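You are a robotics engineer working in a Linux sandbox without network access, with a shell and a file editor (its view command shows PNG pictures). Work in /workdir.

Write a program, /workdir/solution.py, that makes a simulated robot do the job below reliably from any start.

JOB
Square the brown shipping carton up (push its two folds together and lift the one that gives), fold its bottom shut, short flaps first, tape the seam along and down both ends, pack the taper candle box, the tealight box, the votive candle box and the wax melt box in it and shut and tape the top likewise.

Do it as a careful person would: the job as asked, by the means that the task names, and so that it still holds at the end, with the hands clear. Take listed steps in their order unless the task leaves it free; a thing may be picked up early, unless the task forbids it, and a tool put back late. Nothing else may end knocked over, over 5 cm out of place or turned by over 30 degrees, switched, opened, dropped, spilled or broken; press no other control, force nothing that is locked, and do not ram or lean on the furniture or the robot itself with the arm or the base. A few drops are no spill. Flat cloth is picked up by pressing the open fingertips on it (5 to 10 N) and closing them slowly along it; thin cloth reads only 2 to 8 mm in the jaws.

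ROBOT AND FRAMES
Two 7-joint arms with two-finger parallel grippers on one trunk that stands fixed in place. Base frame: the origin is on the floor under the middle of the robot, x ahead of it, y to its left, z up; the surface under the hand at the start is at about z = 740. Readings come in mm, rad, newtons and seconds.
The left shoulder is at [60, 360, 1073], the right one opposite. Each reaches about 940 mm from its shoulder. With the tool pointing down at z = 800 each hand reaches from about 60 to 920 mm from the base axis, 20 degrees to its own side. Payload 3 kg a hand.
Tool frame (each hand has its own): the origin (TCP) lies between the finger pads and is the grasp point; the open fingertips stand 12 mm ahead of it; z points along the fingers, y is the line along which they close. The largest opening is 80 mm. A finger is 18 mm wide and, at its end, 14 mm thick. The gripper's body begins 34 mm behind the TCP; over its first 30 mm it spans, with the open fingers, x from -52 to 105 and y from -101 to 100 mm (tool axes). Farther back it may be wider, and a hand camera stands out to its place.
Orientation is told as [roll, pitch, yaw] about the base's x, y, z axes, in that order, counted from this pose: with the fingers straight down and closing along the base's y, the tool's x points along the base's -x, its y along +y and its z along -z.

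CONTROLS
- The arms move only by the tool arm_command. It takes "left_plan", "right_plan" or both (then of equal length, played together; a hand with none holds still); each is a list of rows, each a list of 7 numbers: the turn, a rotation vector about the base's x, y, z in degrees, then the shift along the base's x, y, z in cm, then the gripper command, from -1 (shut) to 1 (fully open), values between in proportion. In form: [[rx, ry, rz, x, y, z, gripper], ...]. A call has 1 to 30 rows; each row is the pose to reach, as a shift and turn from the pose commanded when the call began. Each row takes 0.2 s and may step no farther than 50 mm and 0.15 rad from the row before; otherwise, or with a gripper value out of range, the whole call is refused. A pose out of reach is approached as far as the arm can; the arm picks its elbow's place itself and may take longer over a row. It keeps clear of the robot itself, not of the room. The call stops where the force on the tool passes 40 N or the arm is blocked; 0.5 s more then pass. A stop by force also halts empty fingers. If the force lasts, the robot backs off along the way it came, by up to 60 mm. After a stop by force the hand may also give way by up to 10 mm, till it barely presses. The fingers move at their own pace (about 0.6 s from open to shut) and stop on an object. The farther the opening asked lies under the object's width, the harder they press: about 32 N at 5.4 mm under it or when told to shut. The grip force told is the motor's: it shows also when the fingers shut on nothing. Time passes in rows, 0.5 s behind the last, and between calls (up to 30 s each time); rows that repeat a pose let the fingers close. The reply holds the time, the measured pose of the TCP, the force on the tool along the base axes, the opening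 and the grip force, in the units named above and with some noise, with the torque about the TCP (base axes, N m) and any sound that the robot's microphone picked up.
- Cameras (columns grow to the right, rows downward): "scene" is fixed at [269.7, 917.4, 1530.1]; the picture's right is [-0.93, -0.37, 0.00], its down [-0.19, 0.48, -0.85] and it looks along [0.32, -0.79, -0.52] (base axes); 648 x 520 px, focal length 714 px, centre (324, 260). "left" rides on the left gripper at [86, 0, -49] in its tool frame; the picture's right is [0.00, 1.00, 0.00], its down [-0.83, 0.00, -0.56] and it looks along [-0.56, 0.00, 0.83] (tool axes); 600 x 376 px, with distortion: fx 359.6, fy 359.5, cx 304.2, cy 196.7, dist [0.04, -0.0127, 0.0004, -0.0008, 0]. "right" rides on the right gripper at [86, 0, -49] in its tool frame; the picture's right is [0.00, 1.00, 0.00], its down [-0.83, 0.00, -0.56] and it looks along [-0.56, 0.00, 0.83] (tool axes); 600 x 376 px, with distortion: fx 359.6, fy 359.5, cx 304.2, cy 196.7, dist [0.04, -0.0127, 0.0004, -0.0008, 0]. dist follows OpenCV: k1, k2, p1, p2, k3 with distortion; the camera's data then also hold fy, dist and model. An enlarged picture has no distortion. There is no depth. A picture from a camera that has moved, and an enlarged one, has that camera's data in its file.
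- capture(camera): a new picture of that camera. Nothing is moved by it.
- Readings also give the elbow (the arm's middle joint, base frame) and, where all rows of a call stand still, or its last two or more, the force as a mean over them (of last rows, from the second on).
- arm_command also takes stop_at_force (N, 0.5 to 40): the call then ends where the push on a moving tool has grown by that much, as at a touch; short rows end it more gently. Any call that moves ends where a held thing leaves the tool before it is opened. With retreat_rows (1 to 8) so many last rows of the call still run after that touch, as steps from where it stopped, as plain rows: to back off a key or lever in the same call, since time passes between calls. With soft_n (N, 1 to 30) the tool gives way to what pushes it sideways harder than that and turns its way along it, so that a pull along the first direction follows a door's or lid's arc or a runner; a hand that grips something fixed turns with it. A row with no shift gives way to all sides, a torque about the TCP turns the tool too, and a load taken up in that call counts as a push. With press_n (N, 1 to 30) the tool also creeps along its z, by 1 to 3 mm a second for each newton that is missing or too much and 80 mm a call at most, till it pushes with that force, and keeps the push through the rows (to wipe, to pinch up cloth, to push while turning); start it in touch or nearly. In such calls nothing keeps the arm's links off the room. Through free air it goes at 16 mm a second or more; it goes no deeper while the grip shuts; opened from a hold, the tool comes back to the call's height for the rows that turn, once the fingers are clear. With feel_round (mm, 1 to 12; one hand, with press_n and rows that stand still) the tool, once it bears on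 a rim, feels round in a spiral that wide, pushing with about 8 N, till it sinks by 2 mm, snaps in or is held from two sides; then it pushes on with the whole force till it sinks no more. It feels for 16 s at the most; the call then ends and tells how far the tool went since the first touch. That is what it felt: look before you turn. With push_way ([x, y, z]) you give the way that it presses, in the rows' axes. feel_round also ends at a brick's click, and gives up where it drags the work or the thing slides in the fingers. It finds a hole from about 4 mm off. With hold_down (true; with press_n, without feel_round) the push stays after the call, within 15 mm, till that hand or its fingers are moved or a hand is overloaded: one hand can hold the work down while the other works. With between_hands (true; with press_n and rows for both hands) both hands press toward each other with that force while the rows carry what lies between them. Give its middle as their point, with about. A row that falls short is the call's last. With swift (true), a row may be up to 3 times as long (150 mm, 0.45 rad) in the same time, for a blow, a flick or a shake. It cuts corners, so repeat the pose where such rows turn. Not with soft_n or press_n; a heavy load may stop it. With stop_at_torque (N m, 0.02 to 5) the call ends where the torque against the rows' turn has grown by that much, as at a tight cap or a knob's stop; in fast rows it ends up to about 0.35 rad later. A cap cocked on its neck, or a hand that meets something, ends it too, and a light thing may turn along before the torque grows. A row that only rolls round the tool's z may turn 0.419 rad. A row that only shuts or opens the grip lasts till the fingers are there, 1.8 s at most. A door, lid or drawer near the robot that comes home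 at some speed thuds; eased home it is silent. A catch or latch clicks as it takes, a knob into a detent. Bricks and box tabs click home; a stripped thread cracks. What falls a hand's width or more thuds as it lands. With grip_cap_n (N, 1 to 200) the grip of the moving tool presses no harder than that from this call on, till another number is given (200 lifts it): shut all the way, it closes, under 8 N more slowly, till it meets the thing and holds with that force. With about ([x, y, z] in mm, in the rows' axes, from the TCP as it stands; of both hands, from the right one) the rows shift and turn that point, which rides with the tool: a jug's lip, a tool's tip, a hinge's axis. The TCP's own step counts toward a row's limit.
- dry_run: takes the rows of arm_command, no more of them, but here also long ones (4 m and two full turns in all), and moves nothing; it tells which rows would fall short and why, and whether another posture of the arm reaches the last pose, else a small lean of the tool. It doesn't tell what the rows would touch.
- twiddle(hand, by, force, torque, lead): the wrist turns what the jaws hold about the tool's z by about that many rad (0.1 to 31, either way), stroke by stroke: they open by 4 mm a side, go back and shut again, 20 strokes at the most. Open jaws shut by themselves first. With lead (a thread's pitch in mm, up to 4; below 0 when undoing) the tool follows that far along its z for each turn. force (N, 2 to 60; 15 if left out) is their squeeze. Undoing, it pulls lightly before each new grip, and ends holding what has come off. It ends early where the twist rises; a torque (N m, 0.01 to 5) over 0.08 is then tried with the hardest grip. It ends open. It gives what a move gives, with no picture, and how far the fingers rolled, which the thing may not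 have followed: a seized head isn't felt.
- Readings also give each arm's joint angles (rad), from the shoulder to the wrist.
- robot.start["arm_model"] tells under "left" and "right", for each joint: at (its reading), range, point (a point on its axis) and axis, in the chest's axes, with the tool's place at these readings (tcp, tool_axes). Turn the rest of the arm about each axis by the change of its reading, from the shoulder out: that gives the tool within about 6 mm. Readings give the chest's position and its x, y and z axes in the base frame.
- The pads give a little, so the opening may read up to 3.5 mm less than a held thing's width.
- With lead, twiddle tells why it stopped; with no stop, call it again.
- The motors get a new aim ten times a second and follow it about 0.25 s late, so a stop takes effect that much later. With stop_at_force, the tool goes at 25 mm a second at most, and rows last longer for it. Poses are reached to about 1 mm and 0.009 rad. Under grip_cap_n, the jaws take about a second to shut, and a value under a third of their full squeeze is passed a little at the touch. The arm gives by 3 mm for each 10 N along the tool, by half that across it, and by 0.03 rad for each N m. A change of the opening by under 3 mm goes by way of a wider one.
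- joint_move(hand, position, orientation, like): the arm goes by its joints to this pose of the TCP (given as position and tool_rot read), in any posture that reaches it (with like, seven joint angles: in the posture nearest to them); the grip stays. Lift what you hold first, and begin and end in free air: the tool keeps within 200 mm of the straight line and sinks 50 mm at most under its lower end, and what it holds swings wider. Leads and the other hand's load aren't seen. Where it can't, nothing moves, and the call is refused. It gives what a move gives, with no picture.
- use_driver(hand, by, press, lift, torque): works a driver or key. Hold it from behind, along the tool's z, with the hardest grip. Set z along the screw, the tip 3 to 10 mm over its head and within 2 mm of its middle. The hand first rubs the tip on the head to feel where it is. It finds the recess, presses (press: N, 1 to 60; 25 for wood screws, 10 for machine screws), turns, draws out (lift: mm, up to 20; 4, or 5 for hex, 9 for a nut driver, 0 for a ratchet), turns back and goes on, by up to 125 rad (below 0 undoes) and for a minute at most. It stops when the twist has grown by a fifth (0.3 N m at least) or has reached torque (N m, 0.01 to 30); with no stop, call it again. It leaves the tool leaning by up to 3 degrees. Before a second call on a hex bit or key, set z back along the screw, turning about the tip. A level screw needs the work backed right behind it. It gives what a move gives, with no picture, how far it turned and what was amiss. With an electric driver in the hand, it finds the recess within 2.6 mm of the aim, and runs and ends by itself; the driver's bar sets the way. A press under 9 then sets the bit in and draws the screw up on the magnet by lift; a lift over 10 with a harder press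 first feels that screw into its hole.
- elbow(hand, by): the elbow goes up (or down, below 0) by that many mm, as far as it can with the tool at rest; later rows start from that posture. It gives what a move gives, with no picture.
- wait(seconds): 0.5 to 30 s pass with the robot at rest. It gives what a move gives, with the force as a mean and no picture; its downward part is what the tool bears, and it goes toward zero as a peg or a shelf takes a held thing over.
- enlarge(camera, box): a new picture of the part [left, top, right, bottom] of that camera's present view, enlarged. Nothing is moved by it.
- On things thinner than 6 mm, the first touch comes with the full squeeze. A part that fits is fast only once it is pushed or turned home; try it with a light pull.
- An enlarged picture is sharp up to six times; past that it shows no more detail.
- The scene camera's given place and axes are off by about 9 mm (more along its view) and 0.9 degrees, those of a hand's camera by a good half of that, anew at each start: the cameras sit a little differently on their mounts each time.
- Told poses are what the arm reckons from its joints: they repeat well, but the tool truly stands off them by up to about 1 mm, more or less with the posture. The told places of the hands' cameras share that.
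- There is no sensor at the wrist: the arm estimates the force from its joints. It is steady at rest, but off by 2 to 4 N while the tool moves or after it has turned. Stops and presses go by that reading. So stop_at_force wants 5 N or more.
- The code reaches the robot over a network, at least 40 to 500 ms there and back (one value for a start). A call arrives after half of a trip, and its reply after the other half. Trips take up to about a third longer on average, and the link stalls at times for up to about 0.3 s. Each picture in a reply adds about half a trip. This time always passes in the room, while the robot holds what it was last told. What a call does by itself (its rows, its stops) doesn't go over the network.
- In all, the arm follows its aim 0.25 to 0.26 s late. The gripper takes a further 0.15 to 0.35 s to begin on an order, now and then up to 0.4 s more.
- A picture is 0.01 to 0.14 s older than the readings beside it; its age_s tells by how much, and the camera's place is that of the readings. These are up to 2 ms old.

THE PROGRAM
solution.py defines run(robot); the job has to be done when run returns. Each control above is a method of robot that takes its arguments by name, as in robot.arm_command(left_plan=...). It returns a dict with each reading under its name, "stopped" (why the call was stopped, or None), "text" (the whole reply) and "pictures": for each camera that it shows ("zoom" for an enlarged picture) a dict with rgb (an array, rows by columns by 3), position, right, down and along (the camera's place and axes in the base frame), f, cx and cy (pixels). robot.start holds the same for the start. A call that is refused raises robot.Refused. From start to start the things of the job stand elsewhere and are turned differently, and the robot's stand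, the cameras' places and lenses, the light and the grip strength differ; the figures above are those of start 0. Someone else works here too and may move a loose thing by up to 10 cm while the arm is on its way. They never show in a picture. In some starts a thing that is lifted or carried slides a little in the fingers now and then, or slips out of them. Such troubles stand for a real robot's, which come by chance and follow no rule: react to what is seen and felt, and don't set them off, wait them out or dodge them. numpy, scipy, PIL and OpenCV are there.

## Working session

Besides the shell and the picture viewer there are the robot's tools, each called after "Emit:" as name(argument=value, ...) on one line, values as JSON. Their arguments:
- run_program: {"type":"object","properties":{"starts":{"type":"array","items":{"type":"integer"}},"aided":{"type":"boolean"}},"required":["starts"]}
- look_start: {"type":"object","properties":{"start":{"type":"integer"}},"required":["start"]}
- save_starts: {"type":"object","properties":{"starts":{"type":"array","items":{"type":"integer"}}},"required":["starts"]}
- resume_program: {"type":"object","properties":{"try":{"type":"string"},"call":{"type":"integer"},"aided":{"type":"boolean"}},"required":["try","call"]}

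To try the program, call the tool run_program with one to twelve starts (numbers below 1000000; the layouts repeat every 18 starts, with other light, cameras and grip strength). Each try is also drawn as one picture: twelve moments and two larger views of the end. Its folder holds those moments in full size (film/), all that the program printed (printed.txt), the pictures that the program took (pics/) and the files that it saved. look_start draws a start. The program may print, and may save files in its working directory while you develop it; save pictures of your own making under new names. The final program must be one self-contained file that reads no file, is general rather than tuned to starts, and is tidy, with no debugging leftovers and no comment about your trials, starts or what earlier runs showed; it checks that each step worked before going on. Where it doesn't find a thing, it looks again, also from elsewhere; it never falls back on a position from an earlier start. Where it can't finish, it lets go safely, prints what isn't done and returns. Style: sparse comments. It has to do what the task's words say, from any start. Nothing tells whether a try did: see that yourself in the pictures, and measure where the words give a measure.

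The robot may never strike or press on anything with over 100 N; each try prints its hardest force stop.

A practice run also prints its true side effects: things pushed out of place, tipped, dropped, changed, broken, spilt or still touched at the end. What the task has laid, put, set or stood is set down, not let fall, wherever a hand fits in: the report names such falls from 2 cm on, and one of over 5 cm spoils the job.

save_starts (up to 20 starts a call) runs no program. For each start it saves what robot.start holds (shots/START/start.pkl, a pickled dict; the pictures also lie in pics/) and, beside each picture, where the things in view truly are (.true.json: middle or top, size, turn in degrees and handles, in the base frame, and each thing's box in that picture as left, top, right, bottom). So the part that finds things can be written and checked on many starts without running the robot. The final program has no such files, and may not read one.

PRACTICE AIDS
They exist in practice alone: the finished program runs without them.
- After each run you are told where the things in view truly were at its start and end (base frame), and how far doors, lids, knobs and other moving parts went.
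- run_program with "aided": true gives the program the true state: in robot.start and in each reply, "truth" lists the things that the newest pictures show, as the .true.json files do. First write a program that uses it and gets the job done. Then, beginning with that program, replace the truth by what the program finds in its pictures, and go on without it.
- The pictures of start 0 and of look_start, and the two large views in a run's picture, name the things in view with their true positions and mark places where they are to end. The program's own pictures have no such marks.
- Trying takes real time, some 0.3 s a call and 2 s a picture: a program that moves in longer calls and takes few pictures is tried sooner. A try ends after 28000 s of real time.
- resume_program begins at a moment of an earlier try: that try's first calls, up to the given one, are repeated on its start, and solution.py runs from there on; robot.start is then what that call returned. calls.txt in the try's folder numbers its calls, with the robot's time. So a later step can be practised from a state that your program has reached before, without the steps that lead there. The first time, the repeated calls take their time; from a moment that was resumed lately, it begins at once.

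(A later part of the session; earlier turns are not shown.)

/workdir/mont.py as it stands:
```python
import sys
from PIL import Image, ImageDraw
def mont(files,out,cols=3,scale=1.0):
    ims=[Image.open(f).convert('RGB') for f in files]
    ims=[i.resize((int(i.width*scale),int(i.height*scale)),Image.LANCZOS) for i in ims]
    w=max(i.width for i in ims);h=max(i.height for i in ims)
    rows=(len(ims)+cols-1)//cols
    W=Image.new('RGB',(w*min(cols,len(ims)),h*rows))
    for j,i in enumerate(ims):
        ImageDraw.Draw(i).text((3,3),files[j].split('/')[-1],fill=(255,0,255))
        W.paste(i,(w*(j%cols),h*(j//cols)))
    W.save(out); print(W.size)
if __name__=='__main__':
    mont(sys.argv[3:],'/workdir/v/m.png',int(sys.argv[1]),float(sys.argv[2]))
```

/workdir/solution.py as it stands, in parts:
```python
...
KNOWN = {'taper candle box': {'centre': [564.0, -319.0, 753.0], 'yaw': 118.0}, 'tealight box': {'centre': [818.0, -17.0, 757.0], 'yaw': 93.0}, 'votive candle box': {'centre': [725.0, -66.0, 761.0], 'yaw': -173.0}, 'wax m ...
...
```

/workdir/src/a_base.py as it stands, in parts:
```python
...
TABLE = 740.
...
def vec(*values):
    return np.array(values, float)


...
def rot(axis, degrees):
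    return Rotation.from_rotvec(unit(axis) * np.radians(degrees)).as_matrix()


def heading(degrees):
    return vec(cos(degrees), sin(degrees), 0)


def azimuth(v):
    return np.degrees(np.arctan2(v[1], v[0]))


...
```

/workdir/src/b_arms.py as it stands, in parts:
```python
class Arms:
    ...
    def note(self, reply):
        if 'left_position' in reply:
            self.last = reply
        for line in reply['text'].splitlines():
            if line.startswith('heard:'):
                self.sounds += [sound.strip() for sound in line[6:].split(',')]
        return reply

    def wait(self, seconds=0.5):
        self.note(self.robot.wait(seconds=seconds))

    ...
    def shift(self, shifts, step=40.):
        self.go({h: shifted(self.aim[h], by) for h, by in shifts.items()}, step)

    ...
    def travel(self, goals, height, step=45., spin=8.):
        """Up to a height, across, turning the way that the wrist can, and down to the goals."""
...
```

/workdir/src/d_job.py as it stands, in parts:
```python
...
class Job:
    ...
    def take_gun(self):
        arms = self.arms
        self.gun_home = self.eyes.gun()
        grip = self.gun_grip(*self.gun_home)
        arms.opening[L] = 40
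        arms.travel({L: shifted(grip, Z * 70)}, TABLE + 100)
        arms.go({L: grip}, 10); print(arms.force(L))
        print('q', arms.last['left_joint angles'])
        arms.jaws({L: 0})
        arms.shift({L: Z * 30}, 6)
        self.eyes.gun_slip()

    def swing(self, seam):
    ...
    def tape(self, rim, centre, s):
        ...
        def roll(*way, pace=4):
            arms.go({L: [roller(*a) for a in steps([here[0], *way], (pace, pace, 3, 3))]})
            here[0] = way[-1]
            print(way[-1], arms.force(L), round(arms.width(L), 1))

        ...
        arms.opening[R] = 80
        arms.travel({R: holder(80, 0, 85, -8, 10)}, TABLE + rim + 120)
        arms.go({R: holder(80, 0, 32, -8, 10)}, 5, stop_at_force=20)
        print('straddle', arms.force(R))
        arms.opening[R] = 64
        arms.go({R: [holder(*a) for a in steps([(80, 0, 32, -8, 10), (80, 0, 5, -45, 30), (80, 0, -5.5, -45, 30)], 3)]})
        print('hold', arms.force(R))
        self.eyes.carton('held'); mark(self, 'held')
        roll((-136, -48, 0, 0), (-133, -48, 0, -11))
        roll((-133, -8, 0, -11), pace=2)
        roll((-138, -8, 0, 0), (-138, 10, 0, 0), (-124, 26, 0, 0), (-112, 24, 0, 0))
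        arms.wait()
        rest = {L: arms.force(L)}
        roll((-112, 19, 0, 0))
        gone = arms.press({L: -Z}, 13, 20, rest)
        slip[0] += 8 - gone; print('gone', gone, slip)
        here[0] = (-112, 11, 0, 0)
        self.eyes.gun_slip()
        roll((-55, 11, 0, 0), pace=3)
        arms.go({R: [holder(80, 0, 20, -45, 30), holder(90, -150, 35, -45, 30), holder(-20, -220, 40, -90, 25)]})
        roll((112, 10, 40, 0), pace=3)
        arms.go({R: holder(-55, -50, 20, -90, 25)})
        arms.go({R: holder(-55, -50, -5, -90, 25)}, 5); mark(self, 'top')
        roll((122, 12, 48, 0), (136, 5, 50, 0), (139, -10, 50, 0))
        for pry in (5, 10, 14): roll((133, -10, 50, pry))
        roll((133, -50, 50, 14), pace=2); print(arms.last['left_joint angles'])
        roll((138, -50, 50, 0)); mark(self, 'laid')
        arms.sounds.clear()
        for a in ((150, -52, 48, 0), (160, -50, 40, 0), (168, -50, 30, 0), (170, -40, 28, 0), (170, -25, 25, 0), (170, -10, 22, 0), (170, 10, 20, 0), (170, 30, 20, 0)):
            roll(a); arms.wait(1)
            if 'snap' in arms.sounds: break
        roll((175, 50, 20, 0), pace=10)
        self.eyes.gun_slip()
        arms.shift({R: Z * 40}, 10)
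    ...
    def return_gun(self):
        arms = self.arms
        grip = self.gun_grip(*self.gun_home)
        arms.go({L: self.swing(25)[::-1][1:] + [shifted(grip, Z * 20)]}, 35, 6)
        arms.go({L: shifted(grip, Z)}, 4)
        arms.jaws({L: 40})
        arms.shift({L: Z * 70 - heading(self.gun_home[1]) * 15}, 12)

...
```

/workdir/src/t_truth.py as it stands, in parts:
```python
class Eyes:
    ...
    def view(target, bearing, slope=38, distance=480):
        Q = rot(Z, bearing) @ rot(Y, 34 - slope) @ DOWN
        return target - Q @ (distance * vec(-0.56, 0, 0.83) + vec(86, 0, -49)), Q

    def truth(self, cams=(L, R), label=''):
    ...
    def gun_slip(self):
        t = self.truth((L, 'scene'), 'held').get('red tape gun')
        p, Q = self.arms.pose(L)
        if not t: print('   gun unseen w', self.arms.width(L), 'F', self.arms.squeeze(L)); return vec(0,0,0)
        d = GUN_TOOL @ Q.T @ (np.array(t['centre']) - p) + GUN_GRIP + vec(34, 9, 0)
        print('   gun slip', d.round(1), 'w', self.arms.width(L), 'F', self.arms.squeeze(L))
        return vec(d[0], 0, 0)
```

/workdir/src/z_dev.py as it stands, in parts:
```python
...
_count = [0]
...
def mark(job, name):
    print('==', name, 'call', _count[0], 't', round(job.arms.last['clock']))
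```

Emit:
resume_program(try="051_start4", call=363, aided=true)

```text
start 4: the program ran to its end; ended at 935 s after 136 calls; force stops 0; side effects: none; picture: runs/052_start4/film.png
truly, at the start (base frame, mm): brown shipping carton middle [530.0, 105.0, 742.0], turned -90.0 degrees; taper candle box middle [564.0, -319.0, 753.0], turned 118.0 degrees; brown shipping carton inside top [485.0, 105.0, 828.0], turned -90.0 degrees; tealight box middle [818.0, -17.0, 757.0], turned 93.0 degrees; votive candle box middle [725.0, -66.0, 761.0], turned -173.0 degrees; wax melt box middle [702.0, -293.0, 754.0], turned 58.0 degrees; brown shipping carton left wall middle [530.0, 140.0, 749.0], turned to 2.0 degrees (shut 90.0, open 0.0); brown shipping carton left bottom flap middle [440.0, 140.0, 749.0], turned to 0.0 degrees (shut 90.0, open 0.0); brown shipping carton front bottom flap middle [436.0, 105.0, 742.0], turned to 0.0 degrees (shut 90.0, open 0.0); brown shipping carton left top flap middle [620.0, 140.0, 749.0], turned to 0.0 degrees (shut 90.0, open 0.0); brown shipping carton front top flap middle [624.0, 105.0, 742.0], turned to 0.0 degrees (shut 90.0, open 0.0); brown shipping carton back wall middle [530.0, -65.0, 752.0], turned to 178.0 degrees (shut 90.0, open 0.0); brown shipping carton back bottom flap middle [436.0, -65.0, 752.0], turned to 0.0 degrees (shut 90.0, open 0.0); red tape gun middle [754.0, 271.0, 769.0], turned -80.0 degrees; brown shipping carton back top flap middle [624.0, -65.0, 752.0], turned to 0.0 degrees (shut 90.0, open 0.0); brown shipping carton right top flap middle [620.0, -100.0, 745.0], turned to -0.0 degrees (shut 90.0, open 0.0)
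truly, at the end (base frame, mm): brown shipping carton middle [461.0, 107.0, 792.0], turned 20.0 degrees; brown shipping carton back top flap middle [507.0, -15.0, 843.0], turned to 90.3 degrees (shut 90.0, open 0.0); brown shipping carton back wall middle [522.0, -56.0, 792.0], turned to 90.6 degrees (shut 90.0, open 0.0); brown shipping carton left top flap middle [417.0, -1.0, 839.0], turned to 90.0 degrees (shut 90.0, open 0.0); brown shipping carton right top flap middle [566.0, 52.0, 839.0], turned to 90.0 degrees (shut 90.0, open 0.0); brown shipping carton left wall middle [377.0, -16.0, 792.0], turned to 89.4 degrees (shut 90.0, open 0.0); brown shipping carton front top flap middle [476.0, 66.0, 843.0], turned to 90.2 degrees (shut 90.0, open 0.0)
truly, parts that move: brown shipping carton left wall turns from 90 (shut) to 0 (open) degrees: 2 at the start, 2 to 89.5 on the way, 89.4 at the end; brown shipping carton left bottom flap turns from 90 (shut) to 0 (open) degrees: 0 at the start, 0 to 89.8 on the way, 89.7 at the end; brown shipping carton front bottom flap turns from 90 (shut) to 0 (open) degrees: 0 at the start, 0 to 90.1 on the way, 90 at the end; brown shipping carton left top flap turns from 90 (shut) to 0 (open) degrees: 0 at the start, 0 to 103.9 on the way, 90 at the end; brown shipping carton front top flap turns from 90 (shut) to 0 (open) degrees: 0 at the start, 0 to 90.3 on the way, 90.2 at the end; brown shipping carton back wall turns from 90 (shut) to 0 (open) degrees: 178 at the start, 90.5 to 178 on the way, 90.6 at the end; brown shipping carton back bottom flap turns from 90 (shut) to 0 (open) degrees: 0 at the start, 0 to 90 on the way, 90 at the end; brown shipping carton back top flap turns from 90 (shut) to 0 (open) degrees: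 0 at the start, -2.4 to 90.3 on the way, 90.3 at the end
   C [487.  25. 792.] u20 a89 wz1.00 kb90 fb90 lb90 lt57 rb90 rt60
holder [1.1 1.7 7.9]
   C [491.  26. 792.] u20 a89 wz1.00 kb90 fb90 lb90 lt94 rb90 rt94
   C [491.  26. 792.] u20 a89 wz1.00 kb90 fb90 ft48 lb90 lt94 rt93
[-2.9  3.8  5.7]
   C [491.  26. 792.] u20 a89 wz1.00 kb90 fb90 ft90 lb90 lt90 rb90 rt90
   C [491.  26. 792.] u20 a89 wz1.00 kb90 fb90 ft44 lb90 lt87 rb90 rt86
[-2.  -3.7  7.2]
   C [491.  26. 792.] u20 a89 wz1.00 kt90 fb90 ft44 lb90 lt90 rt90
== long call 396 t 747
   C [491.  26. 792.] u20 a89 wz1.00 kt46 ft44 lt87 rt87
[ 1.1 -3.6  5.4]
q [0.199, 0.84, -0.215, 1.656, 0.944, 0.798, 1.059]
   gun slip [-0.9  1.  -0.4] w 21.8 F 22.6
== gun call 414 t 773
== swing call 416 t 783
   gun slip [-0.8 -0.6 -1.1] w 21.8 F 21.8
(-160, -44, 0, 0) [-1.8  2.1 -2.9] 21.8
[0.188, -0.283, 0.843, 2.7, 2.59, 0.569, -2.566]
straddle [0.6 1.  5. ]
hold [-2.6 -1.1 18. ]
   C [491.  26. 792.] u20 a89 wz1.00 kt90 fb90 ft90 lt90 rt90
== held call 431 t 807
   !! 432 heard: rip, snap, rip
(-133, -48, 0, -11) [-7.  -1.1 -5.1] 25.5
   !! 433 heard: snap, rip, rip, rip
(-133, -8, 0, -11) [-5.6  0.1 -5. ] 25.5
(-112, 24, 0, 0) [-0.6  2.1 -4.5] 21.8
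   !! 436 heard: rip
(-112, 19, 0, 0) [-1.2  0.1 -2.6] 21.8
gone 4.757575757575758 [2.4 0.  0. ]
   gun slip [3.1 0.5 0.1] w 21.8 F 22.5
   !! 441 heard: rip, rip, rip
(-55, 11, 0, 0) [-3.8 -0.3  8.4] 21.8
   !! 443 heard: rip, rip, rip, rip
   !! 444 heard: rip, rip, rip, rip
(112, 10, 40, 0) [-1.7 -0.9  3.3] 22.2
== top call 446 t 850
(139, -10, 50, 0) [ 0.8 -0.4 -2.8] 21.8
   !! 448 heard: rip
(133, -10, 50, 5) [ 4.6  1.  -2.2] 23.7
(133, -10, 50, 10) [ 5.1  0.1 -2.5] 25.5
(133, -10, 50, 14) [ 6.4  0.2 -2.8] 27.4
   !! 451 heard: rip, rip, snap, rip
(133, -50, 50, 14) [ 6.9  1.5 -2. ] 27.4
[-0.106, 0.815, 0.255, 1.525, 1.269, 1.312, -1.145]
(138, -50, 50, 0) [ 1.2 -0.8 -4. ] 26.3
== laid call 452 t 862
(150, -52, 48, 0) [ 0.1 -0.9 -2.4] 25.9
(160, -50, 40, 0) [ 0.3  0.3 -3.4] 24.4
(168, -50, 30, 0) [ 0.7  0.  -4.6] 22.9
(170, -40, 28, 0) [-0.3 -0.6 -4.5] 22.9
(170, -25, 25, 0) [-0.5  0.3 -4.3] 22.9
(170, -10, 22, 0) [-0.1  0.  -4.4] 22.6
(170, 10, 20, 0) [-0.4  0.8 -3.8] 22.6
(170, 30, 20, 0) [-0.3  0.7 -4.1] 22.6
   !! 469 heard: snap
(175, 50, 20, 0) [-1.3  1.1 -4.3] 22.6
   gun slip [ 8.8 -0.4  1.4] w 22.6 F 22.3
== taped call 479 t 900
== back call 484 t 914
   C [491.  26. 792.] u20 a89 wz1.00 kt90 ft90 lt90 rt90
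```

```bash
cd /workdir; python3 - <<'E'
import glob,cv2,numpy as np
f=sorted(glob.glob('runs/052*/pics/*.png'))[-2:]
cv2.imwrite('v/m.png',np.hstack([cv2.resize(cv2.imread(x)[50:320,150:450],None,fx=2.5,fy=2.5,interpolation=cv2.INTER_CUBIC) for x in f]))
E
```

```text
(no output)
```

View /workdir/v/m.png

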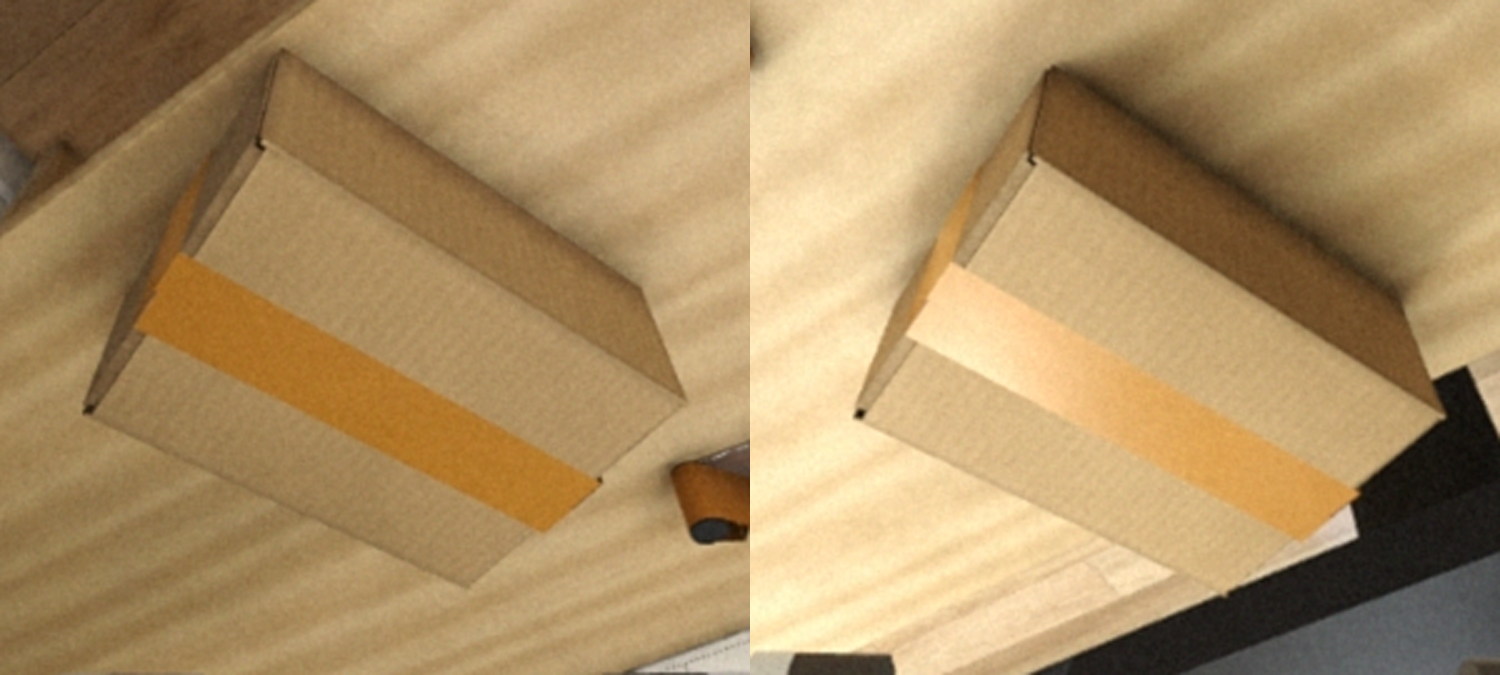

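```bash
cd /workdir; cp src/d_job.py /tmp/d_job.bak; python3 - <<'E'
s=open('src/d_job.py').read()
s=s.replace('''        roll((-136, -48, 0, 0), (-133, -48, 0, -11))
        roll((-133, -8, 0, -11), pace=2)
''','''        roll((-136, -41, 0, 0))
        for pry in (5, 15): roll((-133, -41, 0, -pry))
        for z in (-35, -29, -23, -16, -9): roll((-133, z, 0, -15), pace=2)
''')
s=s.replace("for pry in (5, 10, 14): roll((133, -10, 50, pry))","for pry in (5, 10): roll((133, -10, 50, pry))")
a=s.index("        roll((133, -50, 50, 14)"); b=s.index("        self.eyes.gun_slip()\n        arms.shift({R: Z * 40}")
s=s[:a]+'''        for z in (-18, -24, -30, -35, -39, -43): roll((133, z, 50, 10), pace=2)
        mark(self, 'laid'); self.eyes.gun_slip(); self.arms.note(arms.robot.enlarge(camera='scene', box=[180, 110, 380, 290]))
        arms.sounds.clear()
        for a in ((133, -42, 44, 10), (133, -42, 39, 10), (135, -42, 34, 10), (137, -42, 29, 9), (139, -42, 24, 8), (141, -42, 18, 7)):
            roll(a); arms.wait(0.5)
            if 'snap' in arms.sounds: break
        self.arms.note(arms.robot.enlarge(camera='scene', box=[180, 110, 380, 290]))
        roll((155, -35, 30, 0), (175, 50, 20, 0), pace=10)
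'''+s[b:]
open('src/d_job.py','w').write(s)
s=open('src/t_truth.py').read()
s+='''
    def tabs(self, rim, centre, s):
        self.arms.travel({L: self.view(centre - s * 124 + Z * (rim - 30), azimuth(s) - 30, 34, 210), R: self.view(centre + s * 124 + Z * (rim - 30), azimuth(s) + 140, 34, 210)}, TABLE + rim + 100)
        self.truth(label='tabs')
'''
open('src/t_truth.py','w').write(s)
E
cat > /tmp/m2.py <<'E'
def run(robot):
    _count[0]=163
    j=Job(robot); j.eyes.mid=vec(480,25,0); j.eyes.edge=340
    c,s=vec(486,28,740),heading(20); j.gun_home=(np.array(KNOWN['red tape gun']['centre'])+rot(Z,-80)@vec(34,9,0),-80)
    j.tape(186.5,c,s); mark(j,'taped'); j.return_gun(); mark(j,'back'); j.eyes.tabs(186.5,c,s)
E
LAY=4 ./mk < /tmp/m2.py
```

```text
(no output)
```

Emit:
resume_program(try="046_start4", call=163, aided=true)

```text
start 4: the program ran to its end; ended at 418 s after 85 calls; force stops 0; side effects: none; picture: runs/053_start4/film.png
truly, at the start (base frame, mm): brown shipping carton middle [530.0, 105.0, 742.0], turned -90.0 degrees; taper candle box middle [564.0, -319.0, 753.0], turned 118.0 degrees; brown shipping carton inside top [485.0, 105.0, 828.0], turned -90.0 degrees; tealight box middle [818.0, -17.0, 757.0], turned 93.0 degrees; votive candle box middle [725.0, -66.0, 761.0], turned -173.0 degrees; wax melt box middle [702.0, -293.0, 754.0], turned 58.0 degrees; brown shipping carton left wall middle [530.0, 140.0, 749.0], turned to 2.0 degrees (shut 90.0, open 0.0); brown shipping carton left bottom flap middle [440.0, 140.0, 749.0], turned to 0.0 degrees (shut 90.0, open 0.0); brown shipping carton front bottom flap middle [436.0, 105.0, 742.0], turned to 0.0 degrees (shut 90.0, open 0.0); brown shipping carton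 left top flap middle [620.0, 140.0, 749.0], turned to 0.0 degrees (shut 90.0, open 0.0); brown shipping carton front top flap middle [624.0, 105.0, 742.0], turned to 0.0 degrees (shut 90.0, open 0.0); brown shipping carton back wall middle [530.0, -65.0, 752.0], turned to 178.0 degrees (shut 90.0, open 0.0); brown shipping carton back bottom flap middle [436.0, -65.0, 752.0], turned to 0.0 degrees (shut 90.0, open 0.0); red tape gun middle [754.0, 271.0, 769.0], turned -80.0 degrees; brown shipping carton back top flap middle [624.0, -65.0, 752.0], turned to 0.0 degrees (shut 90.0, open 0.0); brown shipping carton right top flap middle [620.0, -100.0, 745.0], turned to -0.0 degrees (shut 90.0, open 0.0)
truly, at the end (base frame, mm): brown shipping carton middle [433.0, 111.0, 876.0], turned -156.0 degrees; taper candle box middle [564.0, -319.0, 753.0], turned 118.0 degrees; tealight box middle [818.0, -17.0, 757.0], turned 93.0 degrees; votive candle box middle [725.0, -66.0, 761.0], turned -173.0 degrees; wax melt box middle [702.0, -293.0, 754.0], turned 58.0 degrees; brown shipping carton right bottom flap middle [399.0, 2.0, 924.0], turned to 88.9 degrees (shut 90.0, open 0.0); brown shipping carton left bottom flap middle [544.0, 64.0, 924.0], turned to 88.9 degrees (shut 90.0, open 0.0); brown shipping carton right wall middle [361.0, -17.0, 876.0], turned to 91.9 degrees (shut 90.0, open 0.0); brown shipping carton left wall middle [583.0, 83.0, 876.0], turned to 91.9 degrees (shut 90.0, open 0.0); brown shipping carton front bottom flap middle [448.0, 80.0, 953.0], turned to 53.1 degrees (shut 90.0, open 0.0); brown shipping carton back bottom flap middle [496.0, -13.0, 953.0], turned to 53.1 degrees (shut 90.0, open 0.0); brown shipping carton back wall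 middle [510.0, -45.0, 876.0], turned to 88.1 degrees (shut 90.0, open 0.0); brown shipping carton right top flap middle [361.0, -17.0, 787.0], turned to -0.0 degrees (shut 90.0, open 0.0); brown shipping carton left top flap middle [583.0, 83.0, 787.0], turned to 0.0 degrees (shut 90.0, open 0.0); brown shipping carton front top flap middle [434.0, 111.0, 783.0], turned to 0.8 degrees (shut 90.0, open 0.0); brown shipping carton back top flap middle [510.0, -44.0, 783.0], turned to 1.1 degrees (shut 90.0, open 0.0)
truly, parts that move: brown shipping carton left wall turns from 90 (shut) to 0 (open) degrees: 2 at the start, 2 to 92.2 on the way, 91.9 at the end; brown shipping carton left bottom flap turns from 90 (shut) to 0 (open) degrees: 0 at the start, 0 to 90 on the way, 88.9 at the end; brown shipping carton front bottom flap turns from 90 (shut) to 0 (open) degrees: 0 at the start, 0 to 90.3 on the way, 53.1 at the end; brown shipping carton left top flap turns from 90 (shut) to 0 (open) degrees: 0 at the start, 0 to 0 on the way, 0 at the end; brown shipping carton front top flap turns from 90 (shut) to 0 (open) degrees: 0 at the start, -0.2 to 0.9 on the way, 0.8 at the end; brown shipping carton back wall turns from 90 (shut) to 0 (open) degrees: 178 at the start, 87.8 to 178 on the way, 88.1 at the end; brown shipping carton back bottom flap turns from 90 (shut) to 0 (open) degrees: 0 at the start, 0 to 90.3 on the way, 53.1 at the end; brown shipping carton back top flap turns from 90 (shut) to 0 (open) degrees: 0 at the start, 0 to 1.3 on the way, 1.1 at the end
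   gun slip [-1.1  0.4 -1.9] w 21.8 F 22.2
(-160, -44, 0, 0) [-2.   2.1 -5. ] 21.8
[-0.204, -1.319, 1.265, 2.822, 2.306, 1.094, -1.499]
straddle [1.6 0.5 4.8]
hold [-1.7 -1.3 15.7]
   C [487.  26. 876.] u-161 a89 wz-1.00 kb90 fb90 lb90 rb90
== held call 175 t 301
(-136, -41, 0, 0) [-3.3  1.4 -3.8] 21.8
   !! 177 heard: rip
(-133, -41, 0, -5) [-4.7 -1.  -5.3] 23.3
(-133, -41, 0, -15) [-7.3 -0.7 -4.5] 27.4
(-133, -35, 0, -15) [-7.3 -1.4 -5.4] 27.4
(-133, -29, 0, -15) [-6.9  0.3 -5.3] 27.4
(-133, -23, 0, -15) [-7.   0.1 -6. ] 27.4
(-133, -16, 0, -15) [-6.7  0.  -6.5] 27.4
(-133, -9, 0, -15) [-6.1  0.  -6.7] 27.4
(-112, 24, 0, 0) [-1.7  1.6 -4.9] 21.8
(-112, 19, 0, 0) [-1.2  0.9 -0.2] 21.8
gone 3.7575757575757582 [3.2 0.  0. ]
   gun slip [4.3 0.5 3.3] w 21.8 F 22.3
(-55, 11, 0, 0) [-2.3  0.9 10.2] 21.8
   !! 195 heard: snap
(112, 10, 40, 0) [0.4 0.6 3.5] 22.6
== top call 198 t 348
(139, -10, 50, 0) [ 0.2 -0.2 -2.9] 22.2
(133, -10, 50, 5) [ 3.8  1.6 -4.1] 23.7
(133, -10, 50, 10) [ 5.9  1.2 -2.1] 25.5
(133, -18, 50, 10) [ 4.7  0.9 -2.2] 25.5
(133, -24, 50, 10) [ 5.1  0.2 -2.6] 25.5
(133, -30, 50, 10) [ 6.   0.8 -2.2] 25.5
(133, -35, 50, 10) [ 5.2  0.5 -2. ] 25.5
(133, -39, 50, 10) [ 5.6  1.3 -1.8] 25.5
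(133, -43, 50, 10) [ 4.6  1.8 -2.1] 25.5
== laid call 207 t 360
   gun slip [ 7.7 -7.6  7. ] w 25.5 F 22.0
   !! 210 2.89 times; it has an f, cx and cy of its own
(133, -42, 44, 10) [ 3.9  0.  -2.8] 25.5
(133, -42, 39, 10) [ 9.4  3.1 -2.5] 25.9
(135, -42, 34, 10) [10.   1.9 -1.1] 26.3
(137, -42, 29, 9) [12.2  2.2 -1.1] 26.6
(139, -42, 24, 8) [11.5  1.7 -1.2] 27.4
(141, -42, 18, 7) [ 8.7  1.7 -1.6] 28.1
   !! 223 2.89 times; it has an f, cx and cy of its own
(175, 50, 20, 0) [-0.7 -0.3 -4.8] 22.6
   gun slip [10.7 -1.3  4.4] w 22.6 F 22.5
== taped call 233 t 388
== back call 238 t 402
```

```bash
cd /workdir; ls runs/053*/pics/*.png | tr '\n' ' '; python3 mont.py 2 0.9 $(ls runs/053*/pics/*zoom*.png) $(ls runs/053*/pics/*.png | tail -2)
```

```text
runs/053_start4/pics/201_left.png runs/053_start4/pics/202_scene.png runs/053_start4/pics/212_left.png runs/053_start4/pics/213_right.png runs/053_start4/pics/230_left.png runs/053_start4/pics/231_scene.png runs/053_start4/pics/248_left.png runs/053_start4/pics/249_scene.png runs/053_start4/pics/250_zoom.png runs/053_start4/pics/263_zoom.png runs/053_start4/pics/265_left.png runs/053_start4/pics/266_scene.png runs/053_start4/pics/288_left.png runs/053_start4/pics/289_right.png (1166, 936)
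```

View /workdir/v/m.png

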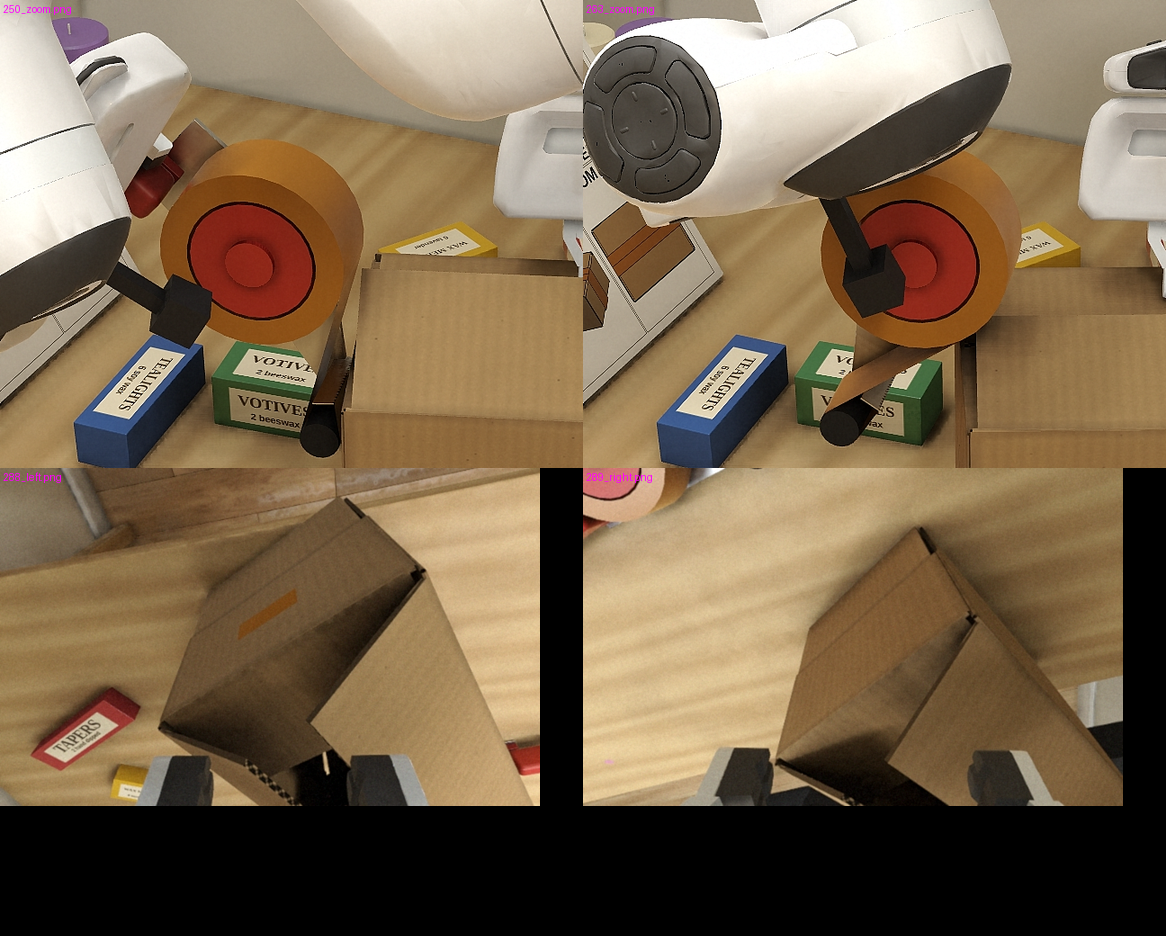

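```bash
cd /workdir; cat > /tmp/m3.py <<'E'
def run(robot):
    j=Job(robot); V=j.eyes.view; j.eyes.truth(('scene',),'scene')
    P={L:[((560,150),-20,34,520),((600,50),-90,42,500),((520,130),-170,25,480),((760,230),50,20,400)],
       R:[((720,-250),5,30,500),((560,-50),90,42,500),((520,-220),170,25,480),((620,-380),-60,25,420)]}
    for i in (3,0,1,2):
        j.arms.travel({h:V(vec(*P[h][i][0],TABLE),*P[h][i][1:]) for h in (L,R)},1040); j.eyes.truth(label='survey')
E
./mk < /tmp/m3.py
```

```text
(no output)
```

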